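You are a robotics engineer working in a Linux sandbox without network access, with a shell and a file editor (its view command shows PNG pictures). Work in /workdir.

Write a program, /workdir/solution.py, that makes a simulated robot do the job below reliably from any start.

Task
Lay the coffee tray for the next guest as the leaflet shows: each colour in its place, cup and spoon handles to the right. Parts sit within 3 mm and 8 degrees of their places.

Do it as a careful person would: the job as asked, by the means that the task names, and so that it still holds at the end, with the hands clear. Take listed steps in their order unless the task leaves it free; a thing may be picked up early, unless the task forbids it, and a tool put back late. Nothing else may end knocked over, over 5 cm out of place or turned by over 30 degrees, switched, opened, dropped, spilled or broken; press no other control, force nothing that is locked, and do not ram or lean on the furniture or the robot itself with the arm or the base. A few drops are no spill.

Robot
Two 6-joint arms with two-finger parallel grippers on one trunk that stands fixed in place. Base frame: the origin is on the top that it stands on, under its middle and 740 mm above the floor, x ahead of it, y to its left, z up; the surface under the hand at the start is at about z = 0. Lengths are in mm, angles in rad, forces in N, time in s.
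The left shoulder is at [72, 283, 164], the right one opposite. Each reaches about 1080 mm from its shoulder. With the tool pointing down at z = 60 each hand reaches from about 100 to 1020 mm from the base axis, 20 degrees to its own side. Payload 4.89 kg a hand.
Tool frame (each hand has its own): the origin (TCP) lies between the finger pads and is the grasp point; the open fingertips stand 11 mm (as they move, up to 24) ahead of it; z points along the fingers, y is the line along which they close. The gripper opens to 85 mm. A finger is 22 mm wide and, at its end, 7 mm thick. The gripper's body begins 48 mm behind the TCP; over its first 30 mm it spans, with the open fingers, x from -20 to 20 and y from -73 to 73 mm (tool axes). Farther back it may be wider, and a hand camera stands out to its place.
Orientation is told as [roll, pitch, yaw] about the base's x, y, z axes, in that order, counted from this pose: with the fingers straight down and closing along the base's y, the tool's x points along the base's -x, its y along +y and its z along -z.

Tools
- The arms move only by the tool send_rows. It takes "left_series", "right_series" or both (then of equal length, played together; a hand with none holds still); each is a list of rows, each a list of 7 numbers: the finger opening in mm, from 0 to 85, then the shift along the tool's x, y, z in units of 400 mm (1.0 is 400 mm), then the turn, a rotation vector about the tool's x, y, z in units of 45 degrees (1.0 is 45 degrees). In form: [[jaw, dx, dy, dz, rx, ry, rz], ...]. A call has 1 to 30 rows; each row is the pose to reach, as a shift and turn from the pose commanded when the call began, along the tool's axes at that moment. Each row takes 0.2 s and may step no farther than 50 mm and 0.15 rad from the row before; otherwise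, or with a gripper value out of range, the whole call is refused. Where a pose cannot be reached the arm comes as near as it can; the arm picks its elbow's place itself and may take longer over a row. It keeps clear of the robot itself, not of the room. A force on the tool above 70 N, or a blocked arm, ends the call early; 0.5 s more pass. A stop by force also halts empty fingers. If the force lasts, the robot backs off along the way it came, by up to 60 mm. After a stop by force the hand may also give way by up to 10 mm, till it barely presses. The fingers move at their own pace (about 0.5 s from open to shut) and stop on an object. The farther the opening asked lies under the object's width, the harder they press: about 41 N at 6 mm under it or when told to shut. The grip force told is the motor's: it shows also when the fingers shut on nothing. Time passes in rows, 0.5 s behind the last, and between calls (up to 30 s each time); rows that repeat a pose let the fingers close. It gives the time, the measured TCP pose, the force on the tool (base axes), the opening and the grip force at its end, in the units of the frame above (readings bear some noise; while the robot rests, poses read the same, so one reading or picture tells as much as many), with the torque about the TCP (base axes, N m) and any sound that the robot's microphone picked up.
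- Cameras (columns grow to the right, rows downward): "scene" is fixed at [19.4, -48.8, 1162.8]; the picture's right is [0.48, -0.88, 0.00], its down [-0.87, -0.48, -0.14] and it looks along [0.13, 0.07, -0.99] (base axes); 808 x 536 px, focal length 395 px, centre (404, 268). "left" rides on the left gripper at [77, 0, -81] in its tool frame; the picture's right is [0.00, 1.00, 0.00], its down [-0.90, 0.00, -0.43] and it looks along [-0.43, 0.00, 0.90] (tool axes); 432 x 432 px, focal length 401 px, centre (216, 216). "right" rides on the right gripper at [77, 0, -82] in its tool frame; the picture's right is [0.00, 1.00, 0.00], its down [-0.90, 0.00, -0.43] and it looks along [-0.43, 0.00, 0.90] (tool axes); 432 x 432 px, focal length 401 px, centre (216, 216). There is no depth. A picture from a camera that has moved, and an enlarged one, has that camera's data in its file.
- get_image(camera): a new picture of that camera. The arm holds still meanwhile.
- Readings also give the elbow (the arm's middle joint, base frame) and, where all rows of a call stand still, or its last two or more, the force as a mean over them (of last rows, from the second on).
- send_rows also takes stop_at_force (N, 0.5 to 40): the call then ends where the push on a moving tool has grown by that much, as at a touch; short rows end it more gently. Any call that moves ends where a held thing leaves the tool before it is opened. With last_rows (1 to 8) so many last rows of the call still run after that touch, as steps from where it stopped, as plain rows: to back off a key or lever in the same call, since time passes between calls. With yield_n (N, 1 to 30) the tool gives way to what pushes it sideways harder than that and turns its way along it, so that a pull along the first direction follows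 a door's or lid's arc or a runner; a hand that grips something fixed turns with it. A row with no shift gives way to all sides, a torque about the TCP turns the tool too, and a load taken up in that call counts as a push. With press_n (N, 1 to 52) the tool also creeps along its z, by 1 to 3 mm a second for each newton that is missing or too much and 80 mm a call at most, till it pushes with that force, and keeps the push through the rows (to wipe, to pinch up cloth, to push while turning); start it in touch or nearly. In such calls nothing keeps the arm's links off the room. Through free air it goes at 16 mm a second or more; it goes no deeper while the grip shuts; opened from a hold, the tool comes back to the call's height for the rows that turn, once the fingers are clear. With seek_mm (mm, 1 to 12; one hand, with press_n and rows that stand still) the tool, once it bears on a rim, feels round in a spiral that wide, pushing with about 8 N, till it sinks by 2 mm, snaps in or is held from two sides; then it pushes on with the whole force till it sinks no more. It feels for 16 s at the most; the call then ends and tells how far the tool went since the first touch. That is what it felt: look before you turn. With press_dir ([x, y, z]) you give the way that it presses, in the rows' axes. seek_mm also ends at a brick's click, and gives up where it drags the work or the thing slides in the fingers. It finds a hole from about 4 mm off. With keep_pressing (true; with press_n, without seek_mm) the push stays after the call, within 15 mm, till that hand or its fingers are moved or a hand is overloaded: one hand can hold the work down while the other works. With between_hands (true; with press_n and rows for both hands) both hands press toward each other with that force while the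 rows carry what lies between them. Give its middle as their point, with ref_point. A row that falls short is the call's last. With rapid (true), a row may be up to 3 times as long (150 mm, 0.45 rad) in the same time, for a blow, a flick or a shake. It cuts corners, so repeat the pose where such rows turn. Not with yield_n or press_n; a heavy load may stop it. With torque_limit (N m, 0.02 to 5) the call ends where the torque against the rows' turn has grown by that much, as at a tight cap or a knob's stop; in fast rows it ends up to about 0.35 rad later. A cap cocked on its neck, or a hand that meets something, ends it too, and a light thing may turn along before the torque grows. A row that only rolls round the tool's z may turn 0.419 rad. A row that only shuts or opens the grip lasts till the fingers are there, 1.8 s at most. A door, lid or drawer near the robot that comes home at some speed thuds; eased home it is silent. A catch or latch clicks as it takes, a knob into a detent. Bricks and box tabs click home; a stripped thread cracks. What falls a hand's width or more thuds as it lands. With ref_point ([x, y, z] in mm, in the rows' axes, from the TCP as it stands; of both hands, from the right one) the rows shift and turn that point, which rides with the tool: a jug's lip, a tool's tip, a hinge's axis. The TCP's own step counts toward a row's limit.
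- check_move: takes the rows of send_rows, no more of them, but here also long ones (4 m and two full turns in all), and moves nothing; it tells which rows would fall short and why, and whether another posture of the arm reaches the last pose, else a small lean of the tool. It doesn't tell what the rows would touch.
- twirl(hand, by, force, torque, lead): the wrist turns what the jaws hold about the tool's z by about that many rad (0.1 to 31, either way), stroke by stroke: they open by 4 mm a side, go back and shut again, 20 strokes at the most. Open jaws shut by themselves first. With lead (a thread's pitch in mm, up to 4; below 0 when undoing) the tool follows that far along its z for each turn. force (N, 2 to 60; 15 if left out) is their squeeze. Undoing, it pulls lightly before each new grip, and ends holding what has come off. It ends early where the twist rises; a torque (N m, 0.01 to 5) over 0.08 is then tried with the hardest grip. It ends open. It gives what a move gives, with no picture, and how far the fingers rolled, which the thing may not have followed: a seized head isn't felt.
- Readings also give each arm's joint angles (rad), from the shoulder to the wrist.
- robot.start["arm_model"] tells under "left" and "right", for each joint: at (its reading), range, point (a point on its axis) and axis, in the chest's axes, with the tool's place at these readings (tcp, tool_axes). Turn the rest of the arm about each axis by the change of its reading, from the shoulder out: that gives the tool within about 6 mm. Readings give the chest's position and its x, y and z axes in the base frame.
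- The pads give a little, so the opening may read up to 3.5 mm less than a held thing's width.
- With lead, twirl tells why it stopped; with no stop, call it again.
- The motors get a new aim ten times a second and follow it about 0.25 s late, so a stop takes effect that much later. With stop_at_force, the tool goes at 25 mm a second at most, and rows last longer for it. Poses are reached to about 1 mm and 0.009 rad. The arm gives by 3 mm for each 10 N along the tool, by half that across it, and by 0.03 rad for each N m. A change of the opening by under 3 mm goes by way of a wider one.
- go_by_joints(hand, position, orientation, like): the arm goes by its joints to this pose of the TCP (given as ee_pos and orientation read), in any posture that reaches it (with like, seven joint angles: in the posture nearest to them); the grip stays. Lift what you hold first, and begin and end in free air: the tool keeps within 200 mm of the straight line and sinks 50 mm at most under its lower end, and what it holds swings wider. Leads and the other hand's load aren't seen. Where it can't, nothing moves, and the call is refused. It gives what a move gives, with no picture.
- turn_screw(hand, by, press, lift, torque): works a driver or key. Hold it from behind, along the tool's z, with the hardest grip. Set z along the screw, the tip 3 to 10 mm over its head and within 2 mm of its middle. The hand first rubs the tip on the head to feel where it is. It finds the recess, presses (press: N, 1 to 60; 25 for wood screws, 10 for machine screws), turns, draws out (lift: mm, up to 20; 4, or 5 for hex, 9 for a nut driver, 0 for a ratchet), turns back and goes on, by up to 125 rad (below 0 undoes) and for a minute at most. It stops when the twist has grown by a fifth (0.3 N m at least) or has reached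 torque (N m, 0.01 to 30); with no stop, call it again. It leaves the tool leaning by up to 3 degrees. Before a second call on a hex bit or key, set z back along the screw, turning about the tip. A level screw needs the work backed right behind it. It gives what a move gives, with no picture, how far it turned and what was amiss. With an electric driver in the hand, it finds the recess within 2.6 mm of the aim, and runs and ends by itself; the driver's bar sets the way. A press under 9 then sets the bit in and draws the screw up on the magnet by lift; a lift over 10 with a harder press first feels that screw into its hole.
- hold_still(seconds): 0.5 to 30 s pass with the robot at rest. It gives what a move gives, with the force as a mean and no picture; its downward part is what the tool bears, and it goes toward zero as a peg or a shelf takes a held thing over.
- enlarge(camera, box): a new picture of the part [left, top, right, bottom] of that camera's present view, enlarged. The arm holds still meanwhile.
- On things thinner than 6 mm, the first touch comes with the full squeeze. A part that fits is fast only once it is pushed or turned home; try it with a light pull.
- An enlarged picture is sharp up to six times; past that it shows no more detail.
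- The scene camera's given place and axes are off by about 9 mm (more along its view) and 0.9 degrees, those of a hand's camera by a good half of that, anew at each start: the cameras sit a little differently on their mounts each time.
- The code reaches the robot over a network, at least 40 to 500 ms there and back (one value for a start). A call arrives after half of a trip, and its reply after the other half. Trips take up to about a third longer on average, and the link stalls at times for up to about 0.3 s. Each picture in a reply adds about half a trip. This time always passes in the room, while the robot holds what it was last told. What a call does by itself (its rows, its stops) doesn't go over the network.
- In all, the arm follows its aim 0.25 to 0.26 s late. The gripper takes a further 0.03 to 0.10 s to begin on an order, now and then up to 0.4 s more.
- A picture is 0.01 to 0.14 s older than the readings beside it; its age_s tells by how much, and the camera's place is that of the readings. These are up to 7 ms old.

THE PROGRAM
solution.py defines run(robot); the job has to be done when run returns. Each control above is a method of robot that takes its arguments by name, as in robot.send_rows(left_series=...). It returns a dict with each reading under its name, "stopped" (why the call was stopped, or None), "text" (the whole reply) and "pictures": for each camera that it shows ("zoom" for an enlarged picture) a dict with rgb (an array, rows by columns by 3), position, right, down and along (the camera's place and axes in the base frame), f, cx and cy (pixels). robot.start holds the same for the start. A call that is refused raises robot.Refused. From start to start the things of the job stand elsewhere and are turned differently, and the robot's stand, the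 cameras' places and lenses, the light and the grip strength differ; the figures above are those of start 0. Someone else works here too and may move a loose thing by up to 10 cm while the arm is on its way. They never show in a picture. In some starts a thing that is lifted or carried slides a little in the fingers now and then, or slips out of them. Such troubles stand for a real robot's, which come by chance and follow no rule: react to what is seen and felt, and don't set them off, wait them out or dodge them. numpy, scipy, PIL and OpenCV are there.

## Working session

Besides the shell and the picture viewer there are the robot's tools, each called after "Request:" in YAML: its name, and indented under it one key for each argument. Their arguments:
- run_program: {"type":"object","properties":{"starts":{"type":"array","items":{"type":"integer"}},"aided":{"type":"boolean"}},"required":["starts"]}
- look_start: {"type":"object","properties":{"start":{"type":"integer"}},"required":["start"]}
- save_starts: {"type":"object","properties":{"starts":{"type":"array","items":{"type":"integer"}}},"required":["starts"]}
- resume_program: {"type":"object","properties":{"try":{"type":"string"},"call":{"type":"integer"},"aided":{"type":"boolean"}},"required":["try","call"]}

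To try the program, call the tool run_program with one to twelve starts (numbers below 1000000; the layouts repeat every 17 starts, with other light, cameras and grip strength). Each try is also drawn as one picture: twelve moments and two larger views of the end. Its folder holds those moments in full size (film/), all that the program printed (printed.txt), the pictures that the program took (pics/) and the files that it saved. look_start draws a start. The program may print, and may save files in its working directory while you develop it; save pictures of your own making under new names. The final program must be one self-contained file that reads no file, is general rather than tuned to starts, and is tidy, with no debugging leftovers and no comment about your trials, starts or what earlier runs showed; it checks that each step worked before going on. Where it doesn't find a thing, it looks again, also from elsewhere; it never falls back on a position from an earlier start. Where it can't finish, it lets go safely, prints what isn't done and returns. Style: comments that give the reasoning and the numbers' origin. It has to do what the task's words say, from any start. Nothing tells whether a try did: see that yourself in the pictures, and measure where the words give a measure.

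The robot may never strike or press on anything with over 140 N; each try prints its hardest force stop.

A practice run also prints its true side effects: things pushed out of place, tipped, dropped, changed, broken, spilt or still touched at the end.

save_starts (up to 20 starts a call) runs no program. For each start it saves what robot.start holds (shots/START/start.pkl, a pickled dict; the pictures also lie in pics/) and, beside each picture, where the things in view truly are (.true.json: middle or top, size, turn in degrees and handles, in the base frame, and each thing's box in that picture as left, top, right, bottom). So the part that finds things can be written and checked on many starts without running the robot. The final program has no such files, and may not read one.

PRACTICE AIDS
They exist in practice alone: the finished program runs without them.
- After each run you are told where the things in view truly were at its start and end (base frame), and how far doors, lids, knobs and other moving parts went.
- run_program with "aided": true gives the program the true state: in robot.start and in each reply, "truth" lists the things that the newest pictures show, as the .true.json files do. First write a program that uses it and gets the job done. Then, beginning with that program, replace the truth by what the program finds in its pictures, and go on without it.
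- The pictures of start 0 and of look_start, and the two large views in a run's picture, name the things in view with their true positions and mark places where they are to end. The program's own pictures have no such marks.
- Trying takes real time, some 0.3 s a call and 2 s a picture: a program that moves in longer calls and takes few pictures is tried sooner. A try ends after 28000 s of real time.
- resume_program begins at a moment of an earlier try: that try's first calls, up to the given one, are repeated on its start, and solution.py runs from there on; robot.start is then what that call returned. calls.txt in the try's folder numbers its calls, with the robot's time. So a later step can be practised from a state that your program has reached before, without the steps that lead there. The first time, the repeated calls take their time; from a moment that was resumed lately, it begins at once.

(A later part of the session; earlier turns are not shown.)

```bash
    turning = np.sign((pixels[:, 0] * sides[:, 1] - pixels[:, 1] * sides[:, 0]).sum())
    return points, turning * unit(sides[side, ::-1] * (1, -1))


def outline(shape, pose, view, spacing=4.0):
    """Points (in the thing's frame) on the edges that the view should show, and their normals."""
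    camera = inv(pose) @ view.pose
    hulls = []
    for piece in shape.hulls:
        pixels = view.project(piece, camera)
        corners = cv2.convexHull(pixels.astype(np.float32), returnPoints=False)[:, 0]
        hulls.append((piece[corners], pixels[corners]))
    found = []
    for index, (corners, pixels) in enumerate(hulls):
        points, normals = along_polygon(corners, pixels, spacing)
        outside = view.project(points, camera) + 0.5 * normals
        bare = np.ones(len(points), bool)
        for _, other in hulls[:index] + hulls[index + 1:]:
            sides, rays = np.roll(other, -1, 0) - other, outside[:, None] - other
            bare &= (sides[:, 0] * rays[..., 1] - sides[:, 1] * rays[..., 0] < 0).any(1)
        found.append((points[bare], normals[bare]))
    for face in shape.faces:
        if camera[2, 3] > face[0, 2]:
            found.append(along_polygon(face, view.project(face, camera), spacing))
    return np.vstack([f[0] for f in found]), np.vstack([f[1] for f in found])


def agreement(view, points, normals):
    """How well edges of the right direction lie at these points: near 1 on a thing, 0 off it."""
    pixels = view.project(points)
    seen = view.at(view.open, pixels)
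    match = (view.at(view.flow, pixels) * (normals[:, 0] - 1j * normals[:, 1]) ** 2).real
    # An outline that is mostly hidden must not score on its few visible points.
    return (match * seen).sum(-1) / np.maximum(seen.sum(-1), 0.7 * len(normals))


def search(view, shape, poses, middle, half, least):
    """Slide the poses over the table within `half` of `middle`; good fits as (score, pose).

    An outline changes with the line of sight, so it is drawn anew for each tile.
    """
    reach = np.vstack(shape.hulls + shape.faces)
    spacing = max(4.0, np.ptp(reach, axis=0).max() / view.pixel_size(middle) / 12)
    step = 2 * view.pixel_size(middle)
    tiles = np.ceil(np.array(half) / (30 * step)).astype(int)
    tile = np.array(half) / tiles
    shifts = grid(*(np.arange(-h, h, step) for h in tile))
    hits = []
    for centre in middle + grid(*(h * (2 * np.arange(n) + 1 - n) for h, n in zip(tile, tiles))):
        inside = shifts[view.shows(centre + shifts + (0, 0, poses[0][2, 3] + reach[:, 2].mean()))]
        for pose in poses if len(inside) else ():
            pose = shifted(pose, (*centre[:2], 0))
            points, normals = outline(shape, pose, view, spacing)
            points = apply(pose, points)
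            # A dozen points weed out most places before all are tried.
            few = slice(None, None, max(1, len(points) // 12))
            rough = agreement(view, points[few] + inside[:, None], normals[few])
            likely = inside[np.argsort(-rough)[:min(150, (rough > 0.6 * least).sum())]]
            scores = agreement(view, points + likely[:, None], normals)
            hits += [(score, shifted(pose, shift)) for score, shift in zip(scores, likely)
                     if score > least]
    best = []
    for score, pose in sorted(hits, key=lambda hit: -hit[0]):
        if all(norm(pose[:2, 3] - other[:2, 3]) > 12 for _, other in best):
            best.append((score, pose))
    return best


def fit_edges(model, spread, reaches):
    """Parameters (starting from 0) that draw a model onto the edges of pictures.

    model(parameters) gives per picture (view, place, normals, darkening), where place(parameters)
    are the pixels of its outline points. spread is how far each parameter is expected to be off.
    """
    spread = np.asarray(spread, float)
    values = np.zeros(len(spread))
    for reach in reaches:
        slopes, misses = [], []
        for view, place, normals, darkening in model(values):
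            pixels = place(values)
            offset, strength = view.find_edges(pixels, normals, reach, darkening)
            good = view.at(view.open, pixels) & (strength > 2 + 2 * view.grain)
            slopes.append(np.stack([((place(values + 1e-3 * change) - pixels) * normals).sum(1)
                                    for change in np.diag(spread)], 1)[good] / 1e-3)
            misses.append(offset[good])
        slopes, misses = np.vstack(slopes), np.concatenate(misses)
        # Reweighted least squares: edges that belong to something else lose their say.
        change = np.zeros(len(spread))
        for scale in np.geomspace(reach, max(reach / 5, 0.5), 6):
            weights = 1 / (1 + ((misses - slopes @ change) / scale) ** 2) ** 2
            change = np.linalg.solve(slopes.T @ (slopes * weights[:, None]) + np.eye(len(spread)),
                                     slopes.T @ (weights * misses) - values / spread)
        values = values + change * spread
    return values


def refine(view, shape, pose, moves, reaches=(5, 3, 2)):
    """The pose, corrected by the given moves, that fits the view's edges; and its score.

    moves is (axes, spread): a frame, and the expected error of a shift along and a turn about its
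    x, y and z axes, 0 for what cannot change.
    """
    axes, spread = moves[0], np.array(moves[1], float)
    free, back = spread > 0, inv(axes) @ pose

    def posed(values):
        change = np.zeros(6)
        change[free] = values
        return axes @ frame(change[:3], *change[:2:-1]) @ back

    def model(values):
        points, normals = outline(shape, posed(values), view)
        return [(view, lambda v: view.project(apply(posed(v), points)), normals, False)]

    pose = posed(fit_edges(model, spread[free], reaches))
    return score_of(view, shape, pose), pose


def score_of(view, shape, pose):
    points, normals = outline(shape, pose, view)
    return float(agreement(view, apply(pose, points), normals))


def on_table(pose, turning=True):
    """The moves of a thing that rests on a level surface."""
    return frame(pose[:3, 3]), (5, 5, 0, 0, 0, 0.1 if turning else 0)


def tray_edges(tray, view):
    """The tray's sharpest edges, with normals that point from light to dark.

    A recess shows its pale floor: bounded by the rim on the camera's side, and by the foot of the
    wall on the far side.
    """
    camera = inv(tray) @ view.pose
    found = []
    for seat, radius in RECESSES:
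        rim = ring(radius, TRAY_TOP, seat)
        near = (rim[:, :2] - seat) @ unit(camera[:2, 3] - seat) / radius
        rim[near < 0, 2] = SEAT_FLOOR
        flat = view.project(ring(radius, TRAY_TOP, seat), camera)
        sides = np.roll(flat, -1, 0) - np.roll(flat, 1, 0)
        normals = unit(sides[:, ::-1] * (1, -1))
        normals *= np.sign((normals * (flat - flat.mean(0))).sum(1, keepdims=True))
        found.append((rim[abs(near) > 0.3], normals[abs(near) > 0.3]))
    for slot in SLOTS:
        corners = oblong(*SLOT_HALF, HOLDER_TOP, slot)
        points, normals = along_polygon(corners, view.project(corners, camera), 6.0)
        found.append((points, -normals))
    return np.vstack([f[0] for f in found]), np.vstack([f[1] for f in found])


def calibrate(views, tray):
    """Solve for the camera's mount and the tray's pose together, from views at several turns."""
    arm = views[0].arm
    first_mount = arm.mount

    def unpack(values):
        return (first_mount @ frame(values[:3], *values[3:6]),
                tray @ frame(values[6:9], values[9]))

    def model(values):
        arm.mount, pose = unpack(values)
        for view in views:
            points, normals = tray_edges(pose, view)

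            def place(v, view=view, points=points):
                mount, pose = unpack(v)
                return view.project(apply(pose, points), view.given @ mount)
            yield view, place, normals, True

    # The mount is off by about 5 mm and half a degree; the table is at about z = 0.
    values = fit_edges(model, [6] * 3 + [0.01] * 3 + [8, 8, 2, 0.03], (14, 10, 6, 4, 3, 2))
    arm.mount, tray = unpack(values)
    return tray, min(tray_match(tray, view) for view in views)


def tray_match(tray, view):
    """The share of the tray's visible edges that lie within a pixel of where they should."""
    points, normals = tray_edges(tray, view)
    pixels = view.project(apply(tray, points))
    offset, strength = view.find_edges(pixels, normals, 3, darkening=True)
    seen = view.at(view.open, pixels)
    return ((abs(offset) < 1) & (strength > 3) & seen).sum() / max(seen.sum(), 20)


E
cat > d_arm.py <<'E'
# ---------------------------------------------------------------------------------- obstacles

SIDES = ring(1, 0, count=12)


def prism(points, pose):
    """Half-spaces (normal, offset) of an upright twelve-sided prism round a thing's points."""
    points = apply(pose, points)
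    normals = np.vstack([SIDES @ frame(yaw=angles(pose)[0])[:3, :3].T, [0, 0, 1]])
    return np.c_[normals, (points @ normals.T).max(0)]


def leaflet_solid(pose, spare=0.0):
    """The leaflet with its stand, as a prism whose front leans back."""
    half = SHEET_HALF + spare
    solid = prism(block(STAND_DEPTH / 2, half, 0, SHEET_TOP, (STAND_DEPTH / 2, 0)), pose)
    front = pose[:3, :3] @ (-np.sin(SHEET_LEAN), 0, np.cos(SHEET_LEAN))
    solid[6] = *front, front @ pose[:3, 3] + 3
    return solid


# The camera mast between the arms, as rods (end, end, radius): foot, clamp plate and pole.
MAST = [((-25, 0, 0), (-25, 0, 60), 56), ((-120, 0, 100), (35, 0, 100), 32),
        ((-25, 0, 100), (-170, 0, 800), 24)]


def gaps(points, solids, rods):
    """Distance from each point to the nearest solid or rod."""
    nearest = np.full(points.shape[:-1], np.inf)
    for solid in solids:
        nearest = np.minimum(nearest, (points @ solid[:, :3].T - solid[:, 3]).max(-1))
    for start, end, radius in rods:
        line, rays = np.subtract(end, start), points - start
        share = np.clip(rays @ line / (line @ line), 0, 1)
        nearest = np.minimum(nearest, norm(rays - share[..., None] * line, axis=-1) - radius)
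    return nearest


def hand_balls(opening):
    """The hand as balls (x, y, z, radius) in the tool's frame; the bulky ones include a margin."""
    half, lead = opening / 2, tip_lead(opening)
    balls = [(83, 0, -93, 30), (50, 0, -100, 20)]                   # camera and bracket
    balls += [(0, 0, z, 48) for z in (-100, -135, -170, -205)]      # gripper body and wrist
    for side in (-1, 1):
        for x in (-7.5, 0, 7.5):
            balls += [(x, side * (half + r), lead - back, r)
                      for back, r in ((3.5, 3.5), (10, 4), (18, 4.5), (27, 5.5))]
        balls += [(x, side * (half + 12), lead - 41, 12) for x in (-5, 5)]
        balls += [(0, side * y, -62, 24) for y in (12, half + 10)]
    return np.array(balls, float)


# --------------------------------------------------------------------------------------- arms

class Arm:
    """One arm with its gripper and camera."""

    def __init__(self, robot, name):
        self.robot, self.name = robot, name
        self.reading = robot.start
        self.opening = 85.0             # as last asked for
        self.mount = np.eye(4)          # the camera's true pose in its given frame
        self.tray = None                # the tray's pose, once this arm is calibrated on it
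        self.load = np.zeros((0, 4))    # balls round what the hand holds
        self.lens = inv(self.pose) @ camera_frame(robot.start["pictures"][name])

        model = robot.start["arm_model"][name]
        joints = np.array(model["point"]) + robot.start["chest position"]
        across = np.array(model["axis"][1])
        self.base = joints[0]
        self.offsets = (joints - self.base) @ across        # of each joint from the arm's plane
        in_plane = joints - np.outer(self.offsets, across)
        self.upper, self.fore = norm(np.diff(in_plane[2:5], axis=0), axis=1)
        wrist_axis = np.array(model["axis"][5])
        self.wrist = abs((joints[6] - joints[5]) @ wrist_axis)
        tip = np.array(model["tcp"]) + robot.start["chest position"] - joints[5]
        self.hand = abs(tip @ self.pose[:3, 2])
        self.ranges = np.array(model["range"])
        self.outward = np.sign(self.base[1])

    @property
    def pose(self):
        roll, pitch, yaw = self.reading[self.name + "_orientation"]
        return tool_frame(self.reading[self.name + "_ee_pos"], yaw, pitch, roll)

    @property
    def width(self):
        return self.reading[self.name + "_grip_width"]

    def posture(self, pose):
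        """(joint places, heading of the hand) with the elbow up, or None if out of reach.

        The heading is the hand's yaw counted without wrapping, as the last joint has to turn.
        """
        pointing = pose[:3, 2]
        wrist3 = pose[:3, 3] - self.hand * pointing
        out = wrist3 - self.base
        if np.hypot(*out[:2]) < abs(self.offsets[6]) + 25:
            return None
        azimuth = np.arctan2(out[1], out[0]) - np.arcsin(self.offsets[6] / np.hypot(*out[:2]))
        ahead = np.array([np.cos(azimuth), np.sin(azimuth), 0])
        across = np.array([-ahead[1], ahead[0], 0])
        link = unit(np.cross(pointing, across))
        wrist2 = wrist3 - self.wrist * link
        far, high = (wrist2 - self.base) @ ahead, wrist2[2] - self.base[2]
        bend = np.arccos(np.clip((far ** 2 + high ** 2 - self.upper ** 2 - self.fore ** 2)
                                 / (2 * self.upper * self.fore), -1, 1))
        lift = np.arctan2(far, high) - np.arctan2(self.fore * np.sin(bend),
                                                  self.upper + self.fore * np.cos(bend))
        twist = np.arctan2(pose[:3, 0] @ np.cross(pointing, link), -pose[:3, 0] @ link)
        # Keep off the joints' stops, the stretched elbow and the wrist's singular pose.
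        if not (abs(azimuth) < self.ranges[0, 1] - 0.3 and abs(twist) < self.ranges[6, 1] - 0.1
                and self.ranges[1, 0] + 0.1 < lift < self.ranges[1, 1] - 0.1
                and 0.3 < bend < self.ranges[3, 1] - 0.06 and abs(pointing @ across) < 0.92):
            return None
        rise = self.upper * (np.sin(lift) * ahead + (0, 0, np.cos(lift)))
        shoulder = self.base + self.offsets[1] * across
        wrist1 = wrist2 + (self.offsets[4] - self.offsets[5]) * across
        places = np.array([shoulder, shoulder + rise, self.base + self.offsets[3] * across + rise,
                           wrist1, wrist2, wrist3])
        yaw = angles(pose @ FINGERS_DOWN)[0]
        return places, yaw + 2 * np.pi * np.round((azimuth + twist - yaw) / (2 * np.pi))

    def rods(self, places, whole=False):
        """The base and upper arm as rods; with whole, the rest of the arm too."""
        shoulder, elbow, elbow_in, wrist1, wrist2, wrist3 = places
        rods = [(self.base * (1, 1, 0), self.base, 76), (self.base, shoulder, 68),
                (shoulder, elbow, 58)]
        if whole:
            rods += [(elbow, elbow_in, 68), (elbow_in, wrist1, 50), (wrist1, wrist2, 56),
                     (wrist2, wrist3, 56), (wrist3, self.pose[:3, 3], 105)]
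        return rods

    def send(self, poses, origin=None, **options):
        """Play poses as rows; origin is the pose now commanded, at rest the measured one."""
        back = inv(self.pose if origin is None else origin)
        rows = [[self.opening, *(step[:3, 3] / 400), *(rotvec(step) / (np.pi / 4))]
                for step in (back @ pose for pose in poses)]
        self.reading = self.robot.send_rows(**{self.name + "_series": rows}, **options)
        return self.reading["stopped"]

    def follow(self, poses):
        """Play a path of any length, and come to rest at its end."""
        poses, origin = list(poses) + [poses[-1]] * 2, None
        while poses:
            stopped = self.send(poses[:30], origin)
            if stopped:
                raise Mishap(stopped)
            origin, poses = poses[:30][-1], poses[30:]

    def line(self, goal, stride):
        """Rows on the straight way to a nearby pose."""
        start = self.pose
        turn = rotvec(inv(start) @ goal)
        count = int(max(norm(goal[:3, 3] - start[:3, 3]) / stride, norm(turn) / 0.1)) + 1
        poses = []
        for share in np.arange(1, count + 1) / count:
            poses.append(shifted(start, share * (goal[:3, 3] - start[:3, 3])))
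            poses[-1][:3, :3] = start[:3, :3] @ Rotation.from_rotvec(share * turn).as_matrix()
        return poses

    def glide(self, goal, stride=25.0):
        self.follow(self.line(goal, stride))

    def settle(self, goal):
        """Take out the millimetre or so by which a move falls short."""
        for _ in range(3):
            if (norm(goal[:3, 3] - self.pose[:3, 3]) < 0.25
                    and norm(rotvec(inv(self.pose) @ goal)) < 0.004):
                return
            self.glide(goal)

    def set_fingers(self, opening):
        self.opening = float(np.clip(opening, 0, 85))
        stopped = self.send([self.pose] * 2)
        if stopped:
            raise Mishap(stopped)

    def look(self, box=None):
        if box is None:
            return View(self.robot.get_image(camera=self.name)["pictures"][self.name], self)
        return View(self.robot.enlarge(camera=self.name, box=box)["pictures"]["zoom"], self)

    def viewpoint(self, target, distance, yaw, lean):
        """The tool pose whose camera looks at target, leaning so far from straight down."""
        built_in = np.arctan2(-self.lens[0, 2], self.lens[2, 2])
        pose = tool_frame((0, 0, 0), yaw, built_in - lean)
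        return shifted(pose, target - apply(pose @ self.lens, (0, 0, distance)))


class Room:
    """What the arms have to keep clear of, and ways round it."""

    def __init__(self, arms):
        self.arms = arms
        self.solids = {}    # by owner, lists of half-space sets

    def obstacles(self, arm, ignore=()):
        solids = [solid for owner, group in self.solids.items() if owner not in ignore
                  for solid in group]
        rods = list(MAST)
        for other in self.arms:
            posture = other.posture(other.pose)
            if other is not arm and posture:
                rods += other.rods(posture[0], whole=True)
        return solids, rods

    def clearance(self, arm, poses, opening, load=None, ignore=()):
        """The least gap at each pose; minus infinity where the arm cannot take it."""
        solids, rods = self.obstacles(arm, ignore)
        balls = np.vstack([hand_balls(opening), arm.load if load is None else load])
        result = np.full(len(poses), -np.inf)
        reached, bodies, own = [], [], []
        for index, pose in enumerate(poses):
            posture = arm.posture(pose)
            if posture:
                places = posture[0]
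                hand = apply(pose, balls[:, :3])
                forearm = np.linspace(places[2], places[3], 6)
                reached.append(index)
                bodies.append(np.vstack([hand, places[4:], forearm]))
                own.append((gaps(hand, [], arm.rods(places)) - balls[:, 3]).min())
        if reached:
            bodies, radii = np.array(bodies), np.r_[balls[:, 3], [58] * 8]
            free = np.minimum(gaps(bodies, solids, rods), bodies[..., 2]) - radii
            result[reached] = np.minimum(free.min(1), own)
        return result

    def in_sight(self, arm, pose, points):
        """Which points the camera would have in its picture, unhidden, with the tool at pose."""
        camera = pose @ arm.lens
        local = apply(inv(camera), points)
        x, y = (local[:, :2] / np.maximum(local[:, 2:], 1)).T
        # The picture spans 0.54 of the depth each way, and the fingers fill its lower corners.
        framed = (abs(x) < 0.47) & (abs(y) < 0.47) & ((abs(x) < 0.27) | (y < 0.08))
        rods = self.obstacles(arm)[1] + arm.rods(arm.posture(pose)[0])
        rays = np.linspace(points[framed], camera[:3, 3], 14)[:-1]
        framed[framed] = gaps(rays, self.solids.get("leaflet", []), rods).min(0) > 5
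        return framed

    def route(self, arm, goal):
        """Rows to goal: up as far as need be, across (if need be by a detour), and down."""
        ends = []
        for pose in (arm.pose, goal):
            posture = arm.posture(pose)
            yaw, pitch, roll = angles(pose @ FINGERS_DOWN)
            ends.append(np.r_[pose[:3, 3], posture[1] if posture else yaw, pitch, roll])
        start, end = ends
        middle = (start + end) / 2
        away = unit(middle[:2] - arm.base[:2])
        detours = [None] + [middle[:2] + way for way in
                            (80 * away, (-100, 0), 180 * away, (-200, 0), 300 * away)]
        lowest = max(start[2], end[2])
        options = []
        for height, detour in itertools.product((0, 30, 60, 110, 170, 250, 330), detours):
            keys = [start, start.copy(), middle.copy(), end.copy(), end]
            if detour is not None:
                keys[2][:2] = detour
            for key in keys[1:4]:
                key[2] = lowest + height
            options.append(np.array(keys))
        options.append(np.array([start, end]))
        # 15 mm allows for the corners that the lagging arm cuts.
        opening = max(arm.opening, arm.width)
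        at_ends = self.clearance(arm, [arm.pose, goal], opening)
        needed = min(15, at_ends[np.isfinite(at_ends)].min(initial=15) - 1)
        for keys in sorted(options, key=lambda k: norm(np.diff(k[:, :3], axis=0), axis=1).sum()):
            if all((self.clearance(arm, self.rows(keys, stride), opening) >= needed).all()
                   for stride in (60, 15)):
                return self.rows(keys, 35 if len(arm.load) else 45)
        return None

    @staticmethod
    def rows(keys, stride):
        poses = []
        for start, end in zip(keys, keys[1:]):
            count = int(np.ceil(max(norm((end - start)[:3]) / stride,
                                    abs((end - start)[3:]).sum() / 0.14) - 1e-6))
            poses += [tool_frame(key[:3], *key[3:]) for key in np.linspace(start, end, count + 1)[1:]]
        return poses or [tool_frame(keys[-1][:3], *keys[-1][3:])]

    def travel(self, arm, goal):
        rows = self.route(arm, goal)
        if rows is None:
            raise Mishap("no free way for the %s hand" % arm.name)
        arm.follow(rows)


E
cat > e_job0.py <<'E'
class Job:
    def __init__(self, robot):
        self.arms = [Arm(robot, "left"), Arm(robot, "right")]
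        self.room = Room(self.arms)
        self.tray = None

    def park(self, arm):
        self.room.travel(arm, tool_frame((300, arm.base[1] + 200 * arm.outward, 420), 0.5*arm.outward))

    def use(self, arm):
        for other in self.arms:
            if other is not arm and other.pose[1, 3] * other.outward < abs(other.base[1]) + 190:
                self.park(other)

    def look_from(self, arm, poses, points):
        """Go to the first of the poses that is free and shows the points, and take a picture."""
        for pose, gap in zip(poses, self.room.clearance(arm, poses, 85)):
            if gap > 15 and self.room.in_sight(arm, pose, points).all():
                rows = self.room.route(arm, pose)
                if rows:
                    arm.follow(rows)
                    return arm.look()
        return None

    def set_tray(self, tray):
        self.tray = tray
        back, ends = AREA_X[1], AREA_Y
        self.room.solids["tray"] = (
            [prism(block(*TRAY_HALF, 0, TRAY_TOP), tray),
             prism(block(13, 111, 0, HOLDER_TOP, SLOTS[1]), tray)]
            + [prism(block(31, 3, 0, PEG_TOP, (-68.5, y)), tray) for y in RAILS]
            + [prism(block(2, TRAY_HALF[1], 0, TRAY_RIM, (s * (TRAY_HALF[0] - 2), 0)), tray) for s in (-1, 1)]
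            + [prism(block(TRAY_HALF[0], 2, 0, TRAY_RIM, (0, s * (TRAY_HALF[1] - 2))), tray) for s in (-1, 1)])
        self.room.solids["room"] = [prism(block(100, 3000, 0, 3000, (back + 100, 0)), tray),
                                    prism(block(500, 500, 0, 120, (0, ends[1] + 510)), tray),
                                    prism(block(500, 500, 0, 320, (0, ends[1] + 680)), tray)]

    def find_tray(self):
        for arm in self.arms:
            arm.glide(shifted(arm.pose, (-60, 0, 400 - arm.pose[2, 3])), 45)
        middle = np.mean([arm.pose[1, 3] for arm in self.arms])
        poses = [frame(yaw=yaw) for yaw in np.radians(np.arange(-15, 16, 1.5))]
        for y in middle + np.array([0, -250, 250, -500, 500, -750, 750]):
            arm = self.arms[1] if y < 100 else self.arms[0]
            self.use(arm)
            target = np.array([330, y, 0])
            view = self.look_from(arm, [arm.viewpoint(target, 560, yaw, lean) for lean in (0.25, 0.1, 0.4)
                                        for yaw in (0, 0.5, -0.5, 1.2, -1.2)], target[None])
            for score, pose in search(view, TRAY, poses, target, (200, 250), 0.3)[:1] if view else ():
                score, pose = refine(view, TRAY, pose, on_table(pose))
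                print("tray", score, pose[:3,3], angles(pose)[0])
                if score > 0.45:
                    self.set_tray(pose)
                    self.room.solids["leaflet"] = [leaflet_solid(pose @ frame((TRAY_HALF[0] + 10, 0, 0)), 110)]
                    return arm
        raise Mishap("the tray was not found")

    def calibrate(self, arm):
        self.use(arm)
        middle = apply(self.tray, (0, 0, TRAY_TOP))
        facing = np.arctan2(*(middle - arm.base)[1::-1])
        views = []
        for turn, lean, distance in ((0, 0.1, 400), (-0.9, 0.6, 330), (-1.9, 0.45, 240), (0, 0.45, 230), (0.9, 0.1, 300), (1.9, 0.5, 330)):
            poses = [arm.viewpoint(middle, distance + more, facing + (turn * less) * arm.outward, lean + tilt)
                     for less in (1, 0.8, 0.5) for more in (0, 60) for tilt in (0, 0.2, -0.2)]
            views.append(self.look_from(arm, poses, middle[None]))
        views = [view for view in views if view]
        if len(views) >= 5:
            tray, match = calibrate(views, self.tray)
            print(arm.name, len(views), match, tray[:3,3].round(2), angles(tray)[0].round(4), arm.mount[:3,3].round(2), (rotvec(arm.mount)*1000).round(1))
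            if match > 0.6:
                arm.tray = tray
                self.set_tray(tray)
        else: print(arm.name,'views',len(views))

    def read_leaflet(self, arm):
        target = apply(self.tray, (190, -100, 45))
        heading = angles(self.tray)[0]
        del self.room.solids["leaflet"]
        poses=[arm.viewpoint(target, 380, heading + yaw, lean) for yaw in (0,0.3,-0.3) for lean in (0.75,0.6)]
        self.room.solids["leaflet"] = [leaflet_solid(self.tray @ frame((TRAY_HALF[0] + 10, 0, 0)), 110)]
        view = self.look_from(arm, poses, apply(self.tray,(100,-100,40))[None])
        poses = [frame(yaw=heading + yaw) @ frame((0, 100, 0)) for yaw in np.radians(np.arange(-12, 13, 2))]
        hits = search(view, LEAFLET, poses, apply(self.tray, (180, -100, 0)), (60, 130), 0.3)
        score, pose = hits[0]
        score, pose = refine(view, LEAFLET, pose, on_table(pose))
        print('leaflet', [round(h[0],2) for h in hits[:3]], score, apply(pose,(96.5,0,0)), np.degrees(angles(pose)[0]))
        self.room.solids["leaflet"] = [leaflet_solid(pose)]
        px = view.project(apply(pose @ PANEL, (0, 0, 0)))
        arm.look([int(px[0])-80,int(px[1])-80,int(px[0])+80,int(px[1])+80])

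    def survey(self, arm, cells, unseen):
        self.use(arm)
        untried = unseen & (norm(cells[:, :2] - arm.base[:2], axis=1) < 900)
        if all(a.tray is not None for a in self.arms):
            untried &= (cells[:, 1] * arm.outward > -60)
        while untried.sum() > 12:
            crowd = np.exp(-(norm(cells[untried, None] - cells[untried], axis=-1) / 170) ** 4).sum(1)
            target = cells[untried][crowd.argmax()]
            poses = [arm.viewpoint(target, 480, yaw, lean) for lean in (0.1, 0.35) for yaw in np.arange(12) * np.pi / 6]
            poses = [pose for pose, gap in zip(poses, self.room.clearance(arm, poses, 85)) if gap > 15]
            here = arm.posture(arm.pose)[1]
            poses.sort(key=lambda pose: 4 * abs(arm.posture(pose)[1] - here) - self.room.in_sight(arm, pose, cells[untried]).sum())
            view = self.look_from(arm, poses, np.zeros((0, 3)))
            if view:
                unseen &= ~self.room.in_sight(arm, arm.pose, cells)
            untried &= unseen & (norm(cells - target, axis=1) > 70)
            print('survey', arm.name, target.round(), view is not None, unseen.sum(), untried.sum())


def run(robot):
    job = Job(robot)
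    first = job.find_tray()
    cells = grid(np.arange(AREA_X[0], AREA_X[1]-60, 30), np.arange(*AREA_Y, 30), 25)
    cells = apply(job.tray, cells[(abs(cells[:, :2]) > TRAY_HALF).any(1)])
    job.calibrate(first)
    job.read_leaflet(first)
    unseen = gaps(cells, job.room.solids["leaflet"], MAST+[(a.base*(1,1,0),a.base,160) for a in job.arms]) > 15
    other = job.arms[1 - job.arms.index(first)]
    job.calibrate(other)
    for arm in (other, first):
        if arm.tray is not None:
            job.survey(arm, cells, unseen)
E
cat > z_dev.py <<'E'


# ======================= DEV HARNESS =======================
import pickle as _pickle, sys as _sys, time as _time, traceback as _tb
_real_run = run
_LOG = {'views': [], 'calls': []}
_out = open('dev.txt', 'w')
_print = print
_clock = [0]
def print(*a):
    _print('%6.1f' % _clock[0], *a, file=_out, flush=True)
class _Proxy:
    def __init__(s, r): s._r = r; s.start = r.start; s.Refused = r.Refused; s.n = 0
    def __getattr__(s, k):
        f = getattr(s._r, k)
        def g(**kw):
            s.n += 1
            r = f(**kw)
            if 'clock' in r: _clock[0] = r['clock']
            if r.get('stopped'): print('   call', s.n, k, 'STOPPED', r['stopped'])
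            if k == 'send_rows':
                known = ('clock', 'left_', 'right_', 'chest', 'left joints', 'right joints')
                extra = [l for l in r['text'].split('\n') if not l.startswith(known) and l != r.get('stopped')]
                if extra: print('   call', s.n, 'SAYS', extra)
            _LOG['calls'].append((s.n, k, kw, {a: b for a, b in r.items() if a not in ('pictures', 'text')}))
            s.last = r
            return r
        return g
_vi = View.__init__
def _vinit(self, picture, arm):
    _vi(self, picture, arm)
    self.index = len(_LOG['views'])
    _LOG['views'].append(dict(picture=picture, arm=arm.name, tool=arm.pose, width=arm.width, mount=arm.mount, call=arm.robot.n,
        truth=arm.robot.last.get('truth'), caller=[f.name for f in _tb.extract_stack()[-6:-1]], tray=arm.tray))
View.__init__ = _vinit
def run(robot):
    np.set_printoptions(precision=2, suppress=True, linewidth=170)
    t = _time.time(); c = _time.process_time()
    try:
        _real_run(_Proxy(robot))
    except Exception:
        print(_tb.format_exc()); _print(_tb.format_exc()[-600:])
    _LOG['start'] = robot.start
    _pickle.dump(_LOG, open('log.pkl', 'wb'))
    _print('real %.0f cpu %.0f views %d' % (_time.time() - t, _time.process_time() - c, len(_LOG['views'])))
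E
cd ..; cat src/a_head.py src/b_things.py src/c_vision.py src/d_arm.py src/e_job0.py > core.py; cat core.py src/z_dev.py > solution.py
cat > t1.py <<'E'
import core,pickle,time
from core import *
np.set_printoptions(precision=2, suppress=True, linewidth=170)
class R: pass
r=R(); r.start=pickle.load(open('shots/6/start.pkl','rb'))
arms={n:Arm(r,n) for n in('left','right')}
a=arms['left'];print(a.offsets,a.upper,a.fore,a.wrist,a.hand,a.posture(a.pose),r.start['left_elbow'])
L=pickle.load(open('runs/005_start6/log.pkl','rb'))
def V(i):
    p=L[i];a=arms[p['hand']];a.reading=dict(a.reading);a.reading[a.name+'_ee_pos']=p['pose'][:3];a.reading[a.name+'_orientation']=p['pose'][3:]
    return View(p,a)
v=V(0);t=time.time()
h=search(v,TRAY,[frame(yaw=yaw) for yaw in np.radians(np.arange(-15, 16, 1.5))],np.array([330,0,0.]),(200,250),.3);print(time.time()-t,[(round(s,2),p[:2,3]) for s,p in h[:4]],v.grain)
s,p=refine(v,TRAY,h[0][1],on_table(h[0][1]));print(s,p[:3,3])
t=time.time();tray,m=calibrate([V(i) for i in (0,2,4,5,7,9)],p);print(time.time()-t,tray[:3,3],angles(tray),m,a.mount[:3,3],rotvec(a.mount)*400)
v=V(2)
poses = [frame(yaw=yaw) @ frame((0, 100, 0)) for yaw in np.radians(np.arange(-12, 13, 2))]
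t=time.time();h=search(v, LEAFLET, poses, apply(tray, (180, -100, 0)), (60, 130), 0.3);print(time.time()-t,[(round(s,2),p[:2,3]) for s,p in h[:4]])
s,p=refine(v,LEAFLET,h[0][1],on_table(h[0][1]));print(s,p[:3,3],angles(p))
for i in (4,5,9): print(arms['left'].posture(V(i).tool)[1],L[i]['pose'][5])
E
python3 t1.py
```

```text
[   0.   -137.97 -137.97   -7.01   -6.97 -134.02 -134.01] 425.04024044222297 392.0324202606788 100.04227999999993 242.10000000000002 (array([[ 21.8 , 287.3 , 163.9 ],
       [ 69.97, 273.46, 585.98],
       [106.13, 399.32, 585.98],
       [481.83, 291.43, 556.  ],
       [446.75, 169.33, 556.  ],
       [542.9 , 141.7 , 556.  ]]), np.float64(0.0)) [108.8, 399.0, 583.7]
2.6092822551727295 [(np.float64(0.76), array([302.92,  46.4 ])), (np.float64(0.49), array([305.13, 101.64])), (np.float64(0.44), array([302.92,  33.14])), (np.float64(0.39), array([305.13,  -3.47]))] 1.2770088
0.8161945084600424 [303.67  46.95   0.  ]
0.6812343597412109 [306.18  40.65  -0.66] [ 0. -0.  0.] 0.912621359223301 [-4.43  3.61  5.53] [ 0.35 -1.26 -3.49]
0.13816475868225098 [(np.float64(0.96), array([483.93,  46.05])), (np.float64(0.72), array([497.  ,  48.13])), (np.float64(0.69), array([470.85,  42.89])), (np.float64(0.53), array([509.96,  49.11]))]
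0.9481217746947808 [483.8   46.26   0.  ] [-0.01 -0.    0.  ]
-1.571 -1.571
-2.398 -2.398
1.569 1.569
```

Request:
run_program:
  starts: [9,15,10,1]
  aided: true

```text
start 9: the program ran to its end; ended at 47 s after 23 calls; force stops 0; side effects: none; picture: runs/006_start9/film.png
truly, at the start (base frame, mm): tea packet middle [328.0, -840.0, 38.0], turned -90.0 degrees; tea packet middle [373.0, -840.0, 38.0], turned -90.0 degrees; tea packet middle [283.0, -840.0, 38.0], turned -90.0 degrees; coffee capsule middle [245.0, -1016.0, 15.0], turned 65.0 degrees; coffee capsule middle [322.0, -955.0, 15.0], turned -126.0 degrees; coffee capsule middle [463.0, -925.0, 15.0], turned 43.0 degrees; coffee capsule middle [466.0, -815.0, 15.0], turned -25.0 degrees; milk pot middle [59.0, -609.0, 14.0], turned 112.0 degrees; milk pot middle [59.0, -849.0, 14.0], turned 112.0 degrees; sugar pot middle [69.0, -228.0, 22.0], turned 51.0 degrees; sugar pot lid middle [565.0, -170.0, 14.0], turned 20.0 degrees; espresso cup middle [330.0, -265.0, 28.0], turned -88.0 degrees; espresso cup middle [272.0, -117.0, 28.0], turned -100.0 degrees; lamp shade middle [388.0, 75.0, 54.0], turned -90.0 degrees; shade finial middle [223.0, 50.0, 14.0], turned -90.0 degrees; opal tube middle [348.0, 225.0, 45.0], turned -90.0 degrees
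truly, at the end (base frame, mm): tea packet middle [328.0, -840.0, 38.0], turned -90.0 degrees; tea packet middle [373.0, -840.0, 38.0], turned -90.0 degrees; tea packet middle [283.0, -840.0, 38.0], turned -90.0 degrees; coffee capsule middle [245.0, -1016.0, 15.0], turned 65.0 degrees; coffee capsule middle [322.0, -955.0, 15.0], turned -126.0 degrees; coffee capsule middle [463.0, -925.0, 15.0], turned 43.0 degrees; coffee capsule middle [466.0, -815.0, 15.0], turned -25.0 degrees; milk pot middle [59.0, -609.0, 14.0], turned 112.0 degrees; milk pot middle [59.0, -849.0, 14.0], turned 112.0 degrees; sugar pot middle [69.0, -228.0, 22.0], turned 51.0 degrees; sugar pot lid middle [565.0, -170.0, 14.0], turned 20.0 degrees; espresso cup middle [330.0, -265.0, 28.0], turned -88.0 degrees; espresso spoon middle [243.0, -237.0, 15.0], turned -90.0 degrees; leaflet middle [537.0, -519.0, 133.0], turned -89.0 degrees; coffee tray middle [306.0, -510.0, 19.0], turned -90.0 degrees
 cells, unseen)
    ~~~~~~~~~~^^^^^^^^^^^^^^^^^^^^
  File "solution.py", line 826, in survey
    self.use(arm)
    ~~~~~~~~^^^^^
  File "solution.py", line 746, in use
    self.park(other)
    ~~~~~~~~~^^^^^^^
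  File "solution.py", line 741, in park
    self.room.travel(arm, tool_frame((300, arm.base[1] + 200 * arm.outward, 420), 0.5*arm.outward))
    ~~~~~~~~~~~~~~~~^^^^^^^^^^^^^^^^^^^^^^^^^^^^^^^^^^^^^^^^^^^^^^^^^^^^^^^^^^^^^^^^^^^^^^^^^^^^^^^
  File "solution.py", line 730, in travel
    raise Mishap("no free way for the %s hand" % arm.name)
<run_path>.Mishap: no free way for the left hand

real 48 cpu 6 views 10

start 15: the program ran to its end; ended at 90 s after 44 calls; force stops 0; side effects: none; picture: runs/006_start15/film.png
truly, at the start (base frame, mm): tea packet middle [278.0, -290.0, 38.0], turned -90.0 degrees; tea packet middle [323.0, -290.0, 38.0], turned -90.0 degrees; tea packet middle [233.0, -290.0, 38.0], turned -90.0 degrees; coffee capsule middle [462.0, -252.0, 15.0], turned 56.0 degrees; coffee capsule middle [161.0, -261.0, 15.0], turned -18.0 degrees; coffee capsule middle [377.0, -425.0, 15.0], turned -29.0 degrees; coffee capsule middle [401.0, -320.0, 15.0], turned -90.0 degrees; milk pot middle [71.0, -210.0, 14.0], turned -125.0 degrees; sugar pot middle [445.0, 381.0, 22.0], turned 163.0 degrees; espresso cup middle [311.0, 304.0, 28.0], turned -114.0 degrees; espresso cup middle [203.0, 438.0, 28.0], turned 61.0 degrees; espresso spoon middle [157.0, 313.0, 15.0], turned -90.0 degrees; espresso spoon middle [193.0, 313.0, 15.0], turned -90.0 degrees; leaflet middle [508.0, 26.0, 133.0], turned -92.0 degrees; coffee tray middle [256.0, 40.0, 19.0], turned -90.0 degrees
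truly, at the end (base frame, mm): tea packet middle [278.0, -290.0, 38.0], turned -90.0 degrees; tea packet middle [323.0, -290.0, 38.0], turned -90.0 degrees; tea packet middle [233.0, -290.0, 38.0], turned -90.0 degrees; coffee capsule middle [462.0, -252.0, 15.0], turned 56.0 degrees; coffee capsule middle [161.0, -261.0, 15.0], turned -18.0 degrees; coffee capsule middle [377.0, -425.0, 15.0], turned -29.0 degrees; coffee capsule middle [401.0, -320.0, 15.0], turned -90.0 degrees; milk pot middle [71.0, -210.0, 14.0], turned -125.0 degrees; milk pot middle [86.0, -283.0, 14.0], turned -34.0 degrees; sugar pot middle [445.0, 381.0, 22.0], turned 163.0 degrees; sugar pot lid middle [42.0, 283.0, 14.0], turned 87.0 degrees; espresso cup middle [311.0, 304.0, 28.0], turned -114.0 degrees; espresso spoon middle [157.0, 313.0, 15.0], turned -90.0 degrees; espresso spoon middle [193.0, 313.0, 15.0], turned -90.0 degrees
real 69 cpu 5 views 20

start 10: the program ran to its end; ended at 94 s after 46 calls; force stops 0; side effects: none; picture: runs/006_start10/film.png
truly, at the start (base frame, mm): tea packet middle [328.0, -340.0, 38.0], turned -90.0 degrees; tea packet middle [373.0, -340.0, 38.0], turned -90.0 degrees; tea packet middle [283.0, -340.0, 38.0], turned -90.0 degrees; coffee capsule middle [10.0, -213.0, 15.0], turned 18.0 degrees; coffee capsule middle [496.0, -372.0, 15.0], turned 106.0 degrees; coffee capsule middle [456.0, -456.0, 15.0], turned -152.0 degrees; coffee capsule middle [215.0, -394.0, 15.0], turned -17.0 degrees; milk pot middle [435.0, -247.0, 14.0], turned -14.0 degrees; milk pot middle [535.0, -282.0, 14.0], turned -84.0 degrees; sugar pot middle [214.0, 429.0, 22.0], turned -111.0 degrees; sugar pot lid middle [570.0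, 367.0, 14.0], turned -107.0 degrees; espresso cup middle [326.0, 233.0, 28.0], turned -88.0 degrees; espresso cup middle [325.0, 354.0, 28.0], turned -64.0 degrees; espresso spoon middle [207.0, 263.0, 15.0], turned -90.0 degrees; espresso spoon middle [243.0, 263.0, 15.0], turned -90.0 degrees; leaflet middle [551.0, 38.0, 133.0], turned -85.0 degrees
truly, at the end (base frame, mm): tea packet middle [328.0, -340.0, 38.0], turned -90.0 degrees; tea packet middle [373.0, -340.0, 38.0], turned -90.0 degrees; tea packet middle [283.0, -340.0, 38.0], turned -90.0 degrees; coffee capsule middle [10.0, -213.0, 15.0], turned 18.0 degrees; coffee capsule middle [496.0, -372.0, 15.0], turned 106.0 degrees; coffee capsule middle [456.0, -456.0, 15.0], turned -152.0 degrees; coffee capsule middle [215.0, -394.0, 15.0], turned -17.0 degrees; milk pot middle [435.0, -247.0, 14.0], turned -14.0 degrees; milk pot middle [535.0, -282.0, 14.0], turned -84.0 degrees; sugar pot middle [214.0, 429.0, 22.0], turned -111.0 degrees; espresso cup middle [326.0, 233.0, 28.0], turned -88.0 degrees; espresso spoon middle [207.0, 263.0, 15.0], turned -90.0 degrees; espresso spoon middle [243.0, 263.0, 15.0], turned -90.0 degrees; leaflet middle [551.0, 38.0, 133.0], turned -85.0 degrees; opal tube middle [348.0, 725.0, 45.0], turned -90.0 degrees; light bulb middle [228.0, 725.0, 36.0], turned -90.0 degrees
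real 74 cpu 5 views 21

start 1: the program ran to its end; ended at 91 s after 46 calls; force stops 0; side effects: none; picture: runs/006_start1/film.png
truly, at the start (base frame, mm): tea packet middle [328.0, -340.0, 38.0], turned -90.0 degrees; tea packet middle [373.0, -340.0, 38.0], turned -90.0 degrees; tea packet middle [283.0, -340.0, 38.0], turned -90.0 degrees; coffee capsule middle [347.0, -257.0, 15.0], turned -38.0 degrees; coffee capsule middle [465.0, -417.0, 15.0], turned 7.0 degrees; coffee capsule middle [219.0, -371.0, 15.0], turned -98.0 degrees; milk pot middle [209.0, -257.0, 14.0], turned -86.0 degrees; sugar pot middle [279.0, 373.0, 22.0], turned 167.0 degrees; sugar pot lid middle [12.0, 144.0, 14.0], turned 40.0 degrees; espresso cup middle [343.0, 260.0, 28.0], turned 77.0 degrees; espresso cup middle [473.0, 261.0, 28.0], turned -30.0 degrees; leaflet middle [573.0, -24.0, 133.0], turned -88.0 degrees; coffee tray middle [306.0, -10.0, 19.0], turned -90.0 degrees
truly, at the end (base frame, mm): tea packet middle [328.0, -340.0, 38.0], turned -90.0 degrees; tea packet middle [373.0, -340.0, 38.0], turned -90.0 degrees; tea packet middle [283.0, -340.0, 38.0], turned -90.0 degrees; coffee capsule middle [347.0, -257.0, 15.0], turned -38.0 degrees; coffee capsule middle [465.0, -417.0, 15.0], turned 7.0 degrees; coffee capsule middle [417.0, -299.0, 15.0], turned -156.0 degrees; coffee capsule middle [219.0, -371.0, 15.0], turned -98.0 degrees; milk pot middle [209.0, -257.0, 14.0], turned -86.0 degrees; sugar pot middle [279.0, 373.0, 22.0], turned 167.0 degrees; sugar pot lid middle [12.0, 144.0, 14.0], turned 40.0 degrees; espresso cup middle [473.0, 261.0, 28.0], turned -30.0 degrees; leaflet middle [573.0, -24.0, 133.0], turned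 -88.0 degrees; lamp shade middle [388.0, 575.0, 54.0], turned -90.0 degrees; opal tube middle [348.0, 725.0, 45.0], turned -90.0 degrees; light bulb middle [228.0, 725.0, 36.0], turned -90.0 degrees; studded top middle [228.0, 635.0, 22.0], turned -90.0 degrees
real 72 cpu 5 views 21
```

```bash
cd /workdir; for d in $(ls -d runs/* | tail -4); do echo $d; cat $d/dev.txt; done
```

```text
runs/006_start1
  10.4 tray 0.8009585253084407 [307.14  -1.85   0.  ] -0.0018559740142948934
  34.0 right 6 0.92 [306.61  -9.65   0.82] 0.0009 [-2.97 -0.72  1.03] [-0.1 -4.3  1.3]
  37.5 leaflet [np.float64(0.95), np.float64(0.58), np.float64(0.55)] 0.9455315645550941 [573.94 -25.09   0.  ] 2.4787485696406484
  65.0 left 6 0.8951841359773371 [306.38  -9.37  -0.26] -0.0068 [-0.16 -1.89  5.19] [ 8.3  4.5 -0.4]
  69.0 survey left [418. 328.  25.] True 308 83
  72.4 survey left [ 87. 119.  25.] True 235 13
  76.7 survey left [538. 478.  25.] True 229 7
  83.0 survey right [ 416. -392.   25.] True 73 72
  86.6 survey right [  87. -151.   25.] True 19 18
  90.1 survey right [447. -92.  25.] True 7 7
runs/006_start10
  10.6 tray 0.8484624349305424 [299.12  -1.17   0.  ] 0.005693029175360091
  34.8 right 6 0.9279279279279279 [305.5   -8.42   0.41] 0.0 [-2.07  1.    0.06] [ -8.4 -11.3   3.6]
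  38.3 leaflet [np.float64(0.93), np.float64(0.65), np.float64(0.53)] 0.9453447552918255 [550.42  39.12   0.  ] 4.453997816493206
  66.9 left 6 0.923943661971831 [305.82  -8.66   0.03] -0.0013 [ 0.4   2.65 -2.47] [-0.5  1.5 -4.1]
  71.0 survey left [407. 359.  25.] True 308 77
  74.7 survey left [ 78. 118.  25.] True 237 8
  81.6 survey right [ 441. -360.   25.] True 85 83
  85.5 survey right [  80. -152.   25.] True 27 25
  89.6 survey right [ 562. -510.   25.] True 17 15
  93.1 survey right [ 440. -120.   25.] True 4 3
runs/006_start15
   1.9    call 1 SAYS ['head pan, tilt: [0.148, 1.131]']
   3.9    call 2 SAYS ['head pan, tilt: [0.148, 1.131]']
   7.5    call 3 SAYS ['head pan, tilt: [0.148, 1.131]']
  10.1    call 4 SAYS ['head pan, tilt: [0.148, 1.131]']
  10.1 tray 0.750002035730622 [261.59  39.65   0.  ] -0.004303610770940043
  15.4    call 6 SAYS ['head pan, tilt: [0.148, 1.131]']
  19.3    call 8 SAYS ['head pan, tilt: [0.148, 1.131]']
  22.8    call 10 SAYS ['head pan, tilt: [0.148, 1.131]']
  27.3    call 12 SAYS ['head pan, tilt: [0.148, 1.131]']
  31.2    call 14 SAYS ['head pan, tilt: [0.148, 1.131]']
  34.7    call 16 SAYS ['right hand out of reach, approached as far as the arm can: row 11 (row 11: the arm would meet the other arm; short by 9.0 mm and 0.105 rad)', 'head pan, tilt: [0.148, 1.131]']
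  34.7 right 6 0.8907766990291263 [256.62  40.4    0.46] 0.0009 [ 1.48  1.67 -5.48] [11.6 -1.1 -4.7]
  38.2    call 18 SAYS ['head pan, tilt: [0.148, 1.131]']
  38.2 leaflet [np.float64(0.94), np.float64(0.58), np.float64(0.53)] 0.9605953267271629 [508.71  25.13   0.  ] -1.43493179753278
  43.4    call 21 SAYS ['head pan, tilt: [0.148, 1.131]']
  47.4    call 22 SAYS ['head pan, tilt: [0.148, 1.131]']
  51.4    call 24 SAYS ['head pan, tilt: [0.148, 1.131]']
  55.1    call 26 SAYS ['head pan, tilt: [0.148, 1.131]']
  59.6    call 28 SAYS ['head pan, tilt: [0.148, 1.131]']
  63.1    call 30 SAYS ['head pan, tilt: [0.148, 1.131]']
  67.0    call 32 SAYS ['head pan, tilt: [0.148, 1.131]']
  67.0 left 6 0.8988439306358381 [256.5   40.84   0.38] -0.0032 [1.59 3.61 6.33] [2.  5.5 3.8]
  71.4    call 34 SAYS ['head pan, tilt: [0.148, 1.131]']
  71.4 survey left [403. 399.  25.] True 289 81
  75.1    call 36 SAYS ['head pan, tilt: [0.148, 1.131]']
  75.1 survey left [ 42. 131.  25.] True 221 13
  78.7    call 38 SAYS ['head pan, tilt: [0.148, 1.131]']
  78.7 survey left [402.  69.  25.] True 212 5
  83.0    call 40 SAYS ['head pan, tilt: [0.148, 1.131]']
  85.7    call 41 SAYS ['head pan, tilt: [0.148, 1.131]']
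  85.7 survey right [ 400. -351.   25.] True 71 70
  89.7    call 43 SAYS ['head pan, tilt: [0.148, 1.131]']
  89.7 survey right [  41. -169.   25.] True 11 10
runs/006_start9
  10.3 tray 0.792490665173152 [ 300.08 -508.81    0.  ] 0.002091727258820265
  31.2 right 6 0.8564476885644768 [ 306.15 -508.98    0.23] 0.0009 [-6.    1.43 -0.45] [-7.4  8.8  1. ]
  36.5 leaflet [np.float64(0.93), np.float64(0.63), np.float64(0.52)] 0.9704546054569653 [ 536.93 -519.14    0.  ] 0.8129563873047405
  47.1 left views 1
  47.1 Traceback (most recent call last):
  File "solution.py", line 896, in run
    _real_run(_Proxy(robot))
    ~~~~~~~~~^^^^^^^^^^^^^^^
  File "solution.py", line 856, in run
    job.survey(arm, cells, unseen)
    ~~~~~~~~~~^^^^^^^^^^^^^^^^^^^^
  File "solution.py", line 826, in survey
    self.use(arm)
    ~~~~~~~~^^^^^
  File "solution.py", line 746, in use
    self.park(other)
    ~~~~~~~~~^^^^^^^
  File "solution.py", line 741, in park
    self.room.travel(arm, tool_frame((300, arm.base[1] + 200 * arm.outward, 420), 0.5*arm.outward))
    ~~~~~~~~~~~~~~~~^^^^^^^^^^^^^^^^^^^^^^^^^^^^^^^^^^^^^^^^^^^^^^^^^^^^^^^^^^^^^^^^^^^^^^^^^^^^^^^
  File "solution.py", line 730, in travel
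    raise Mishap("no free way for the %s hand" % arm.name)
<run_path>.Mishap: no free way for the left hand
```

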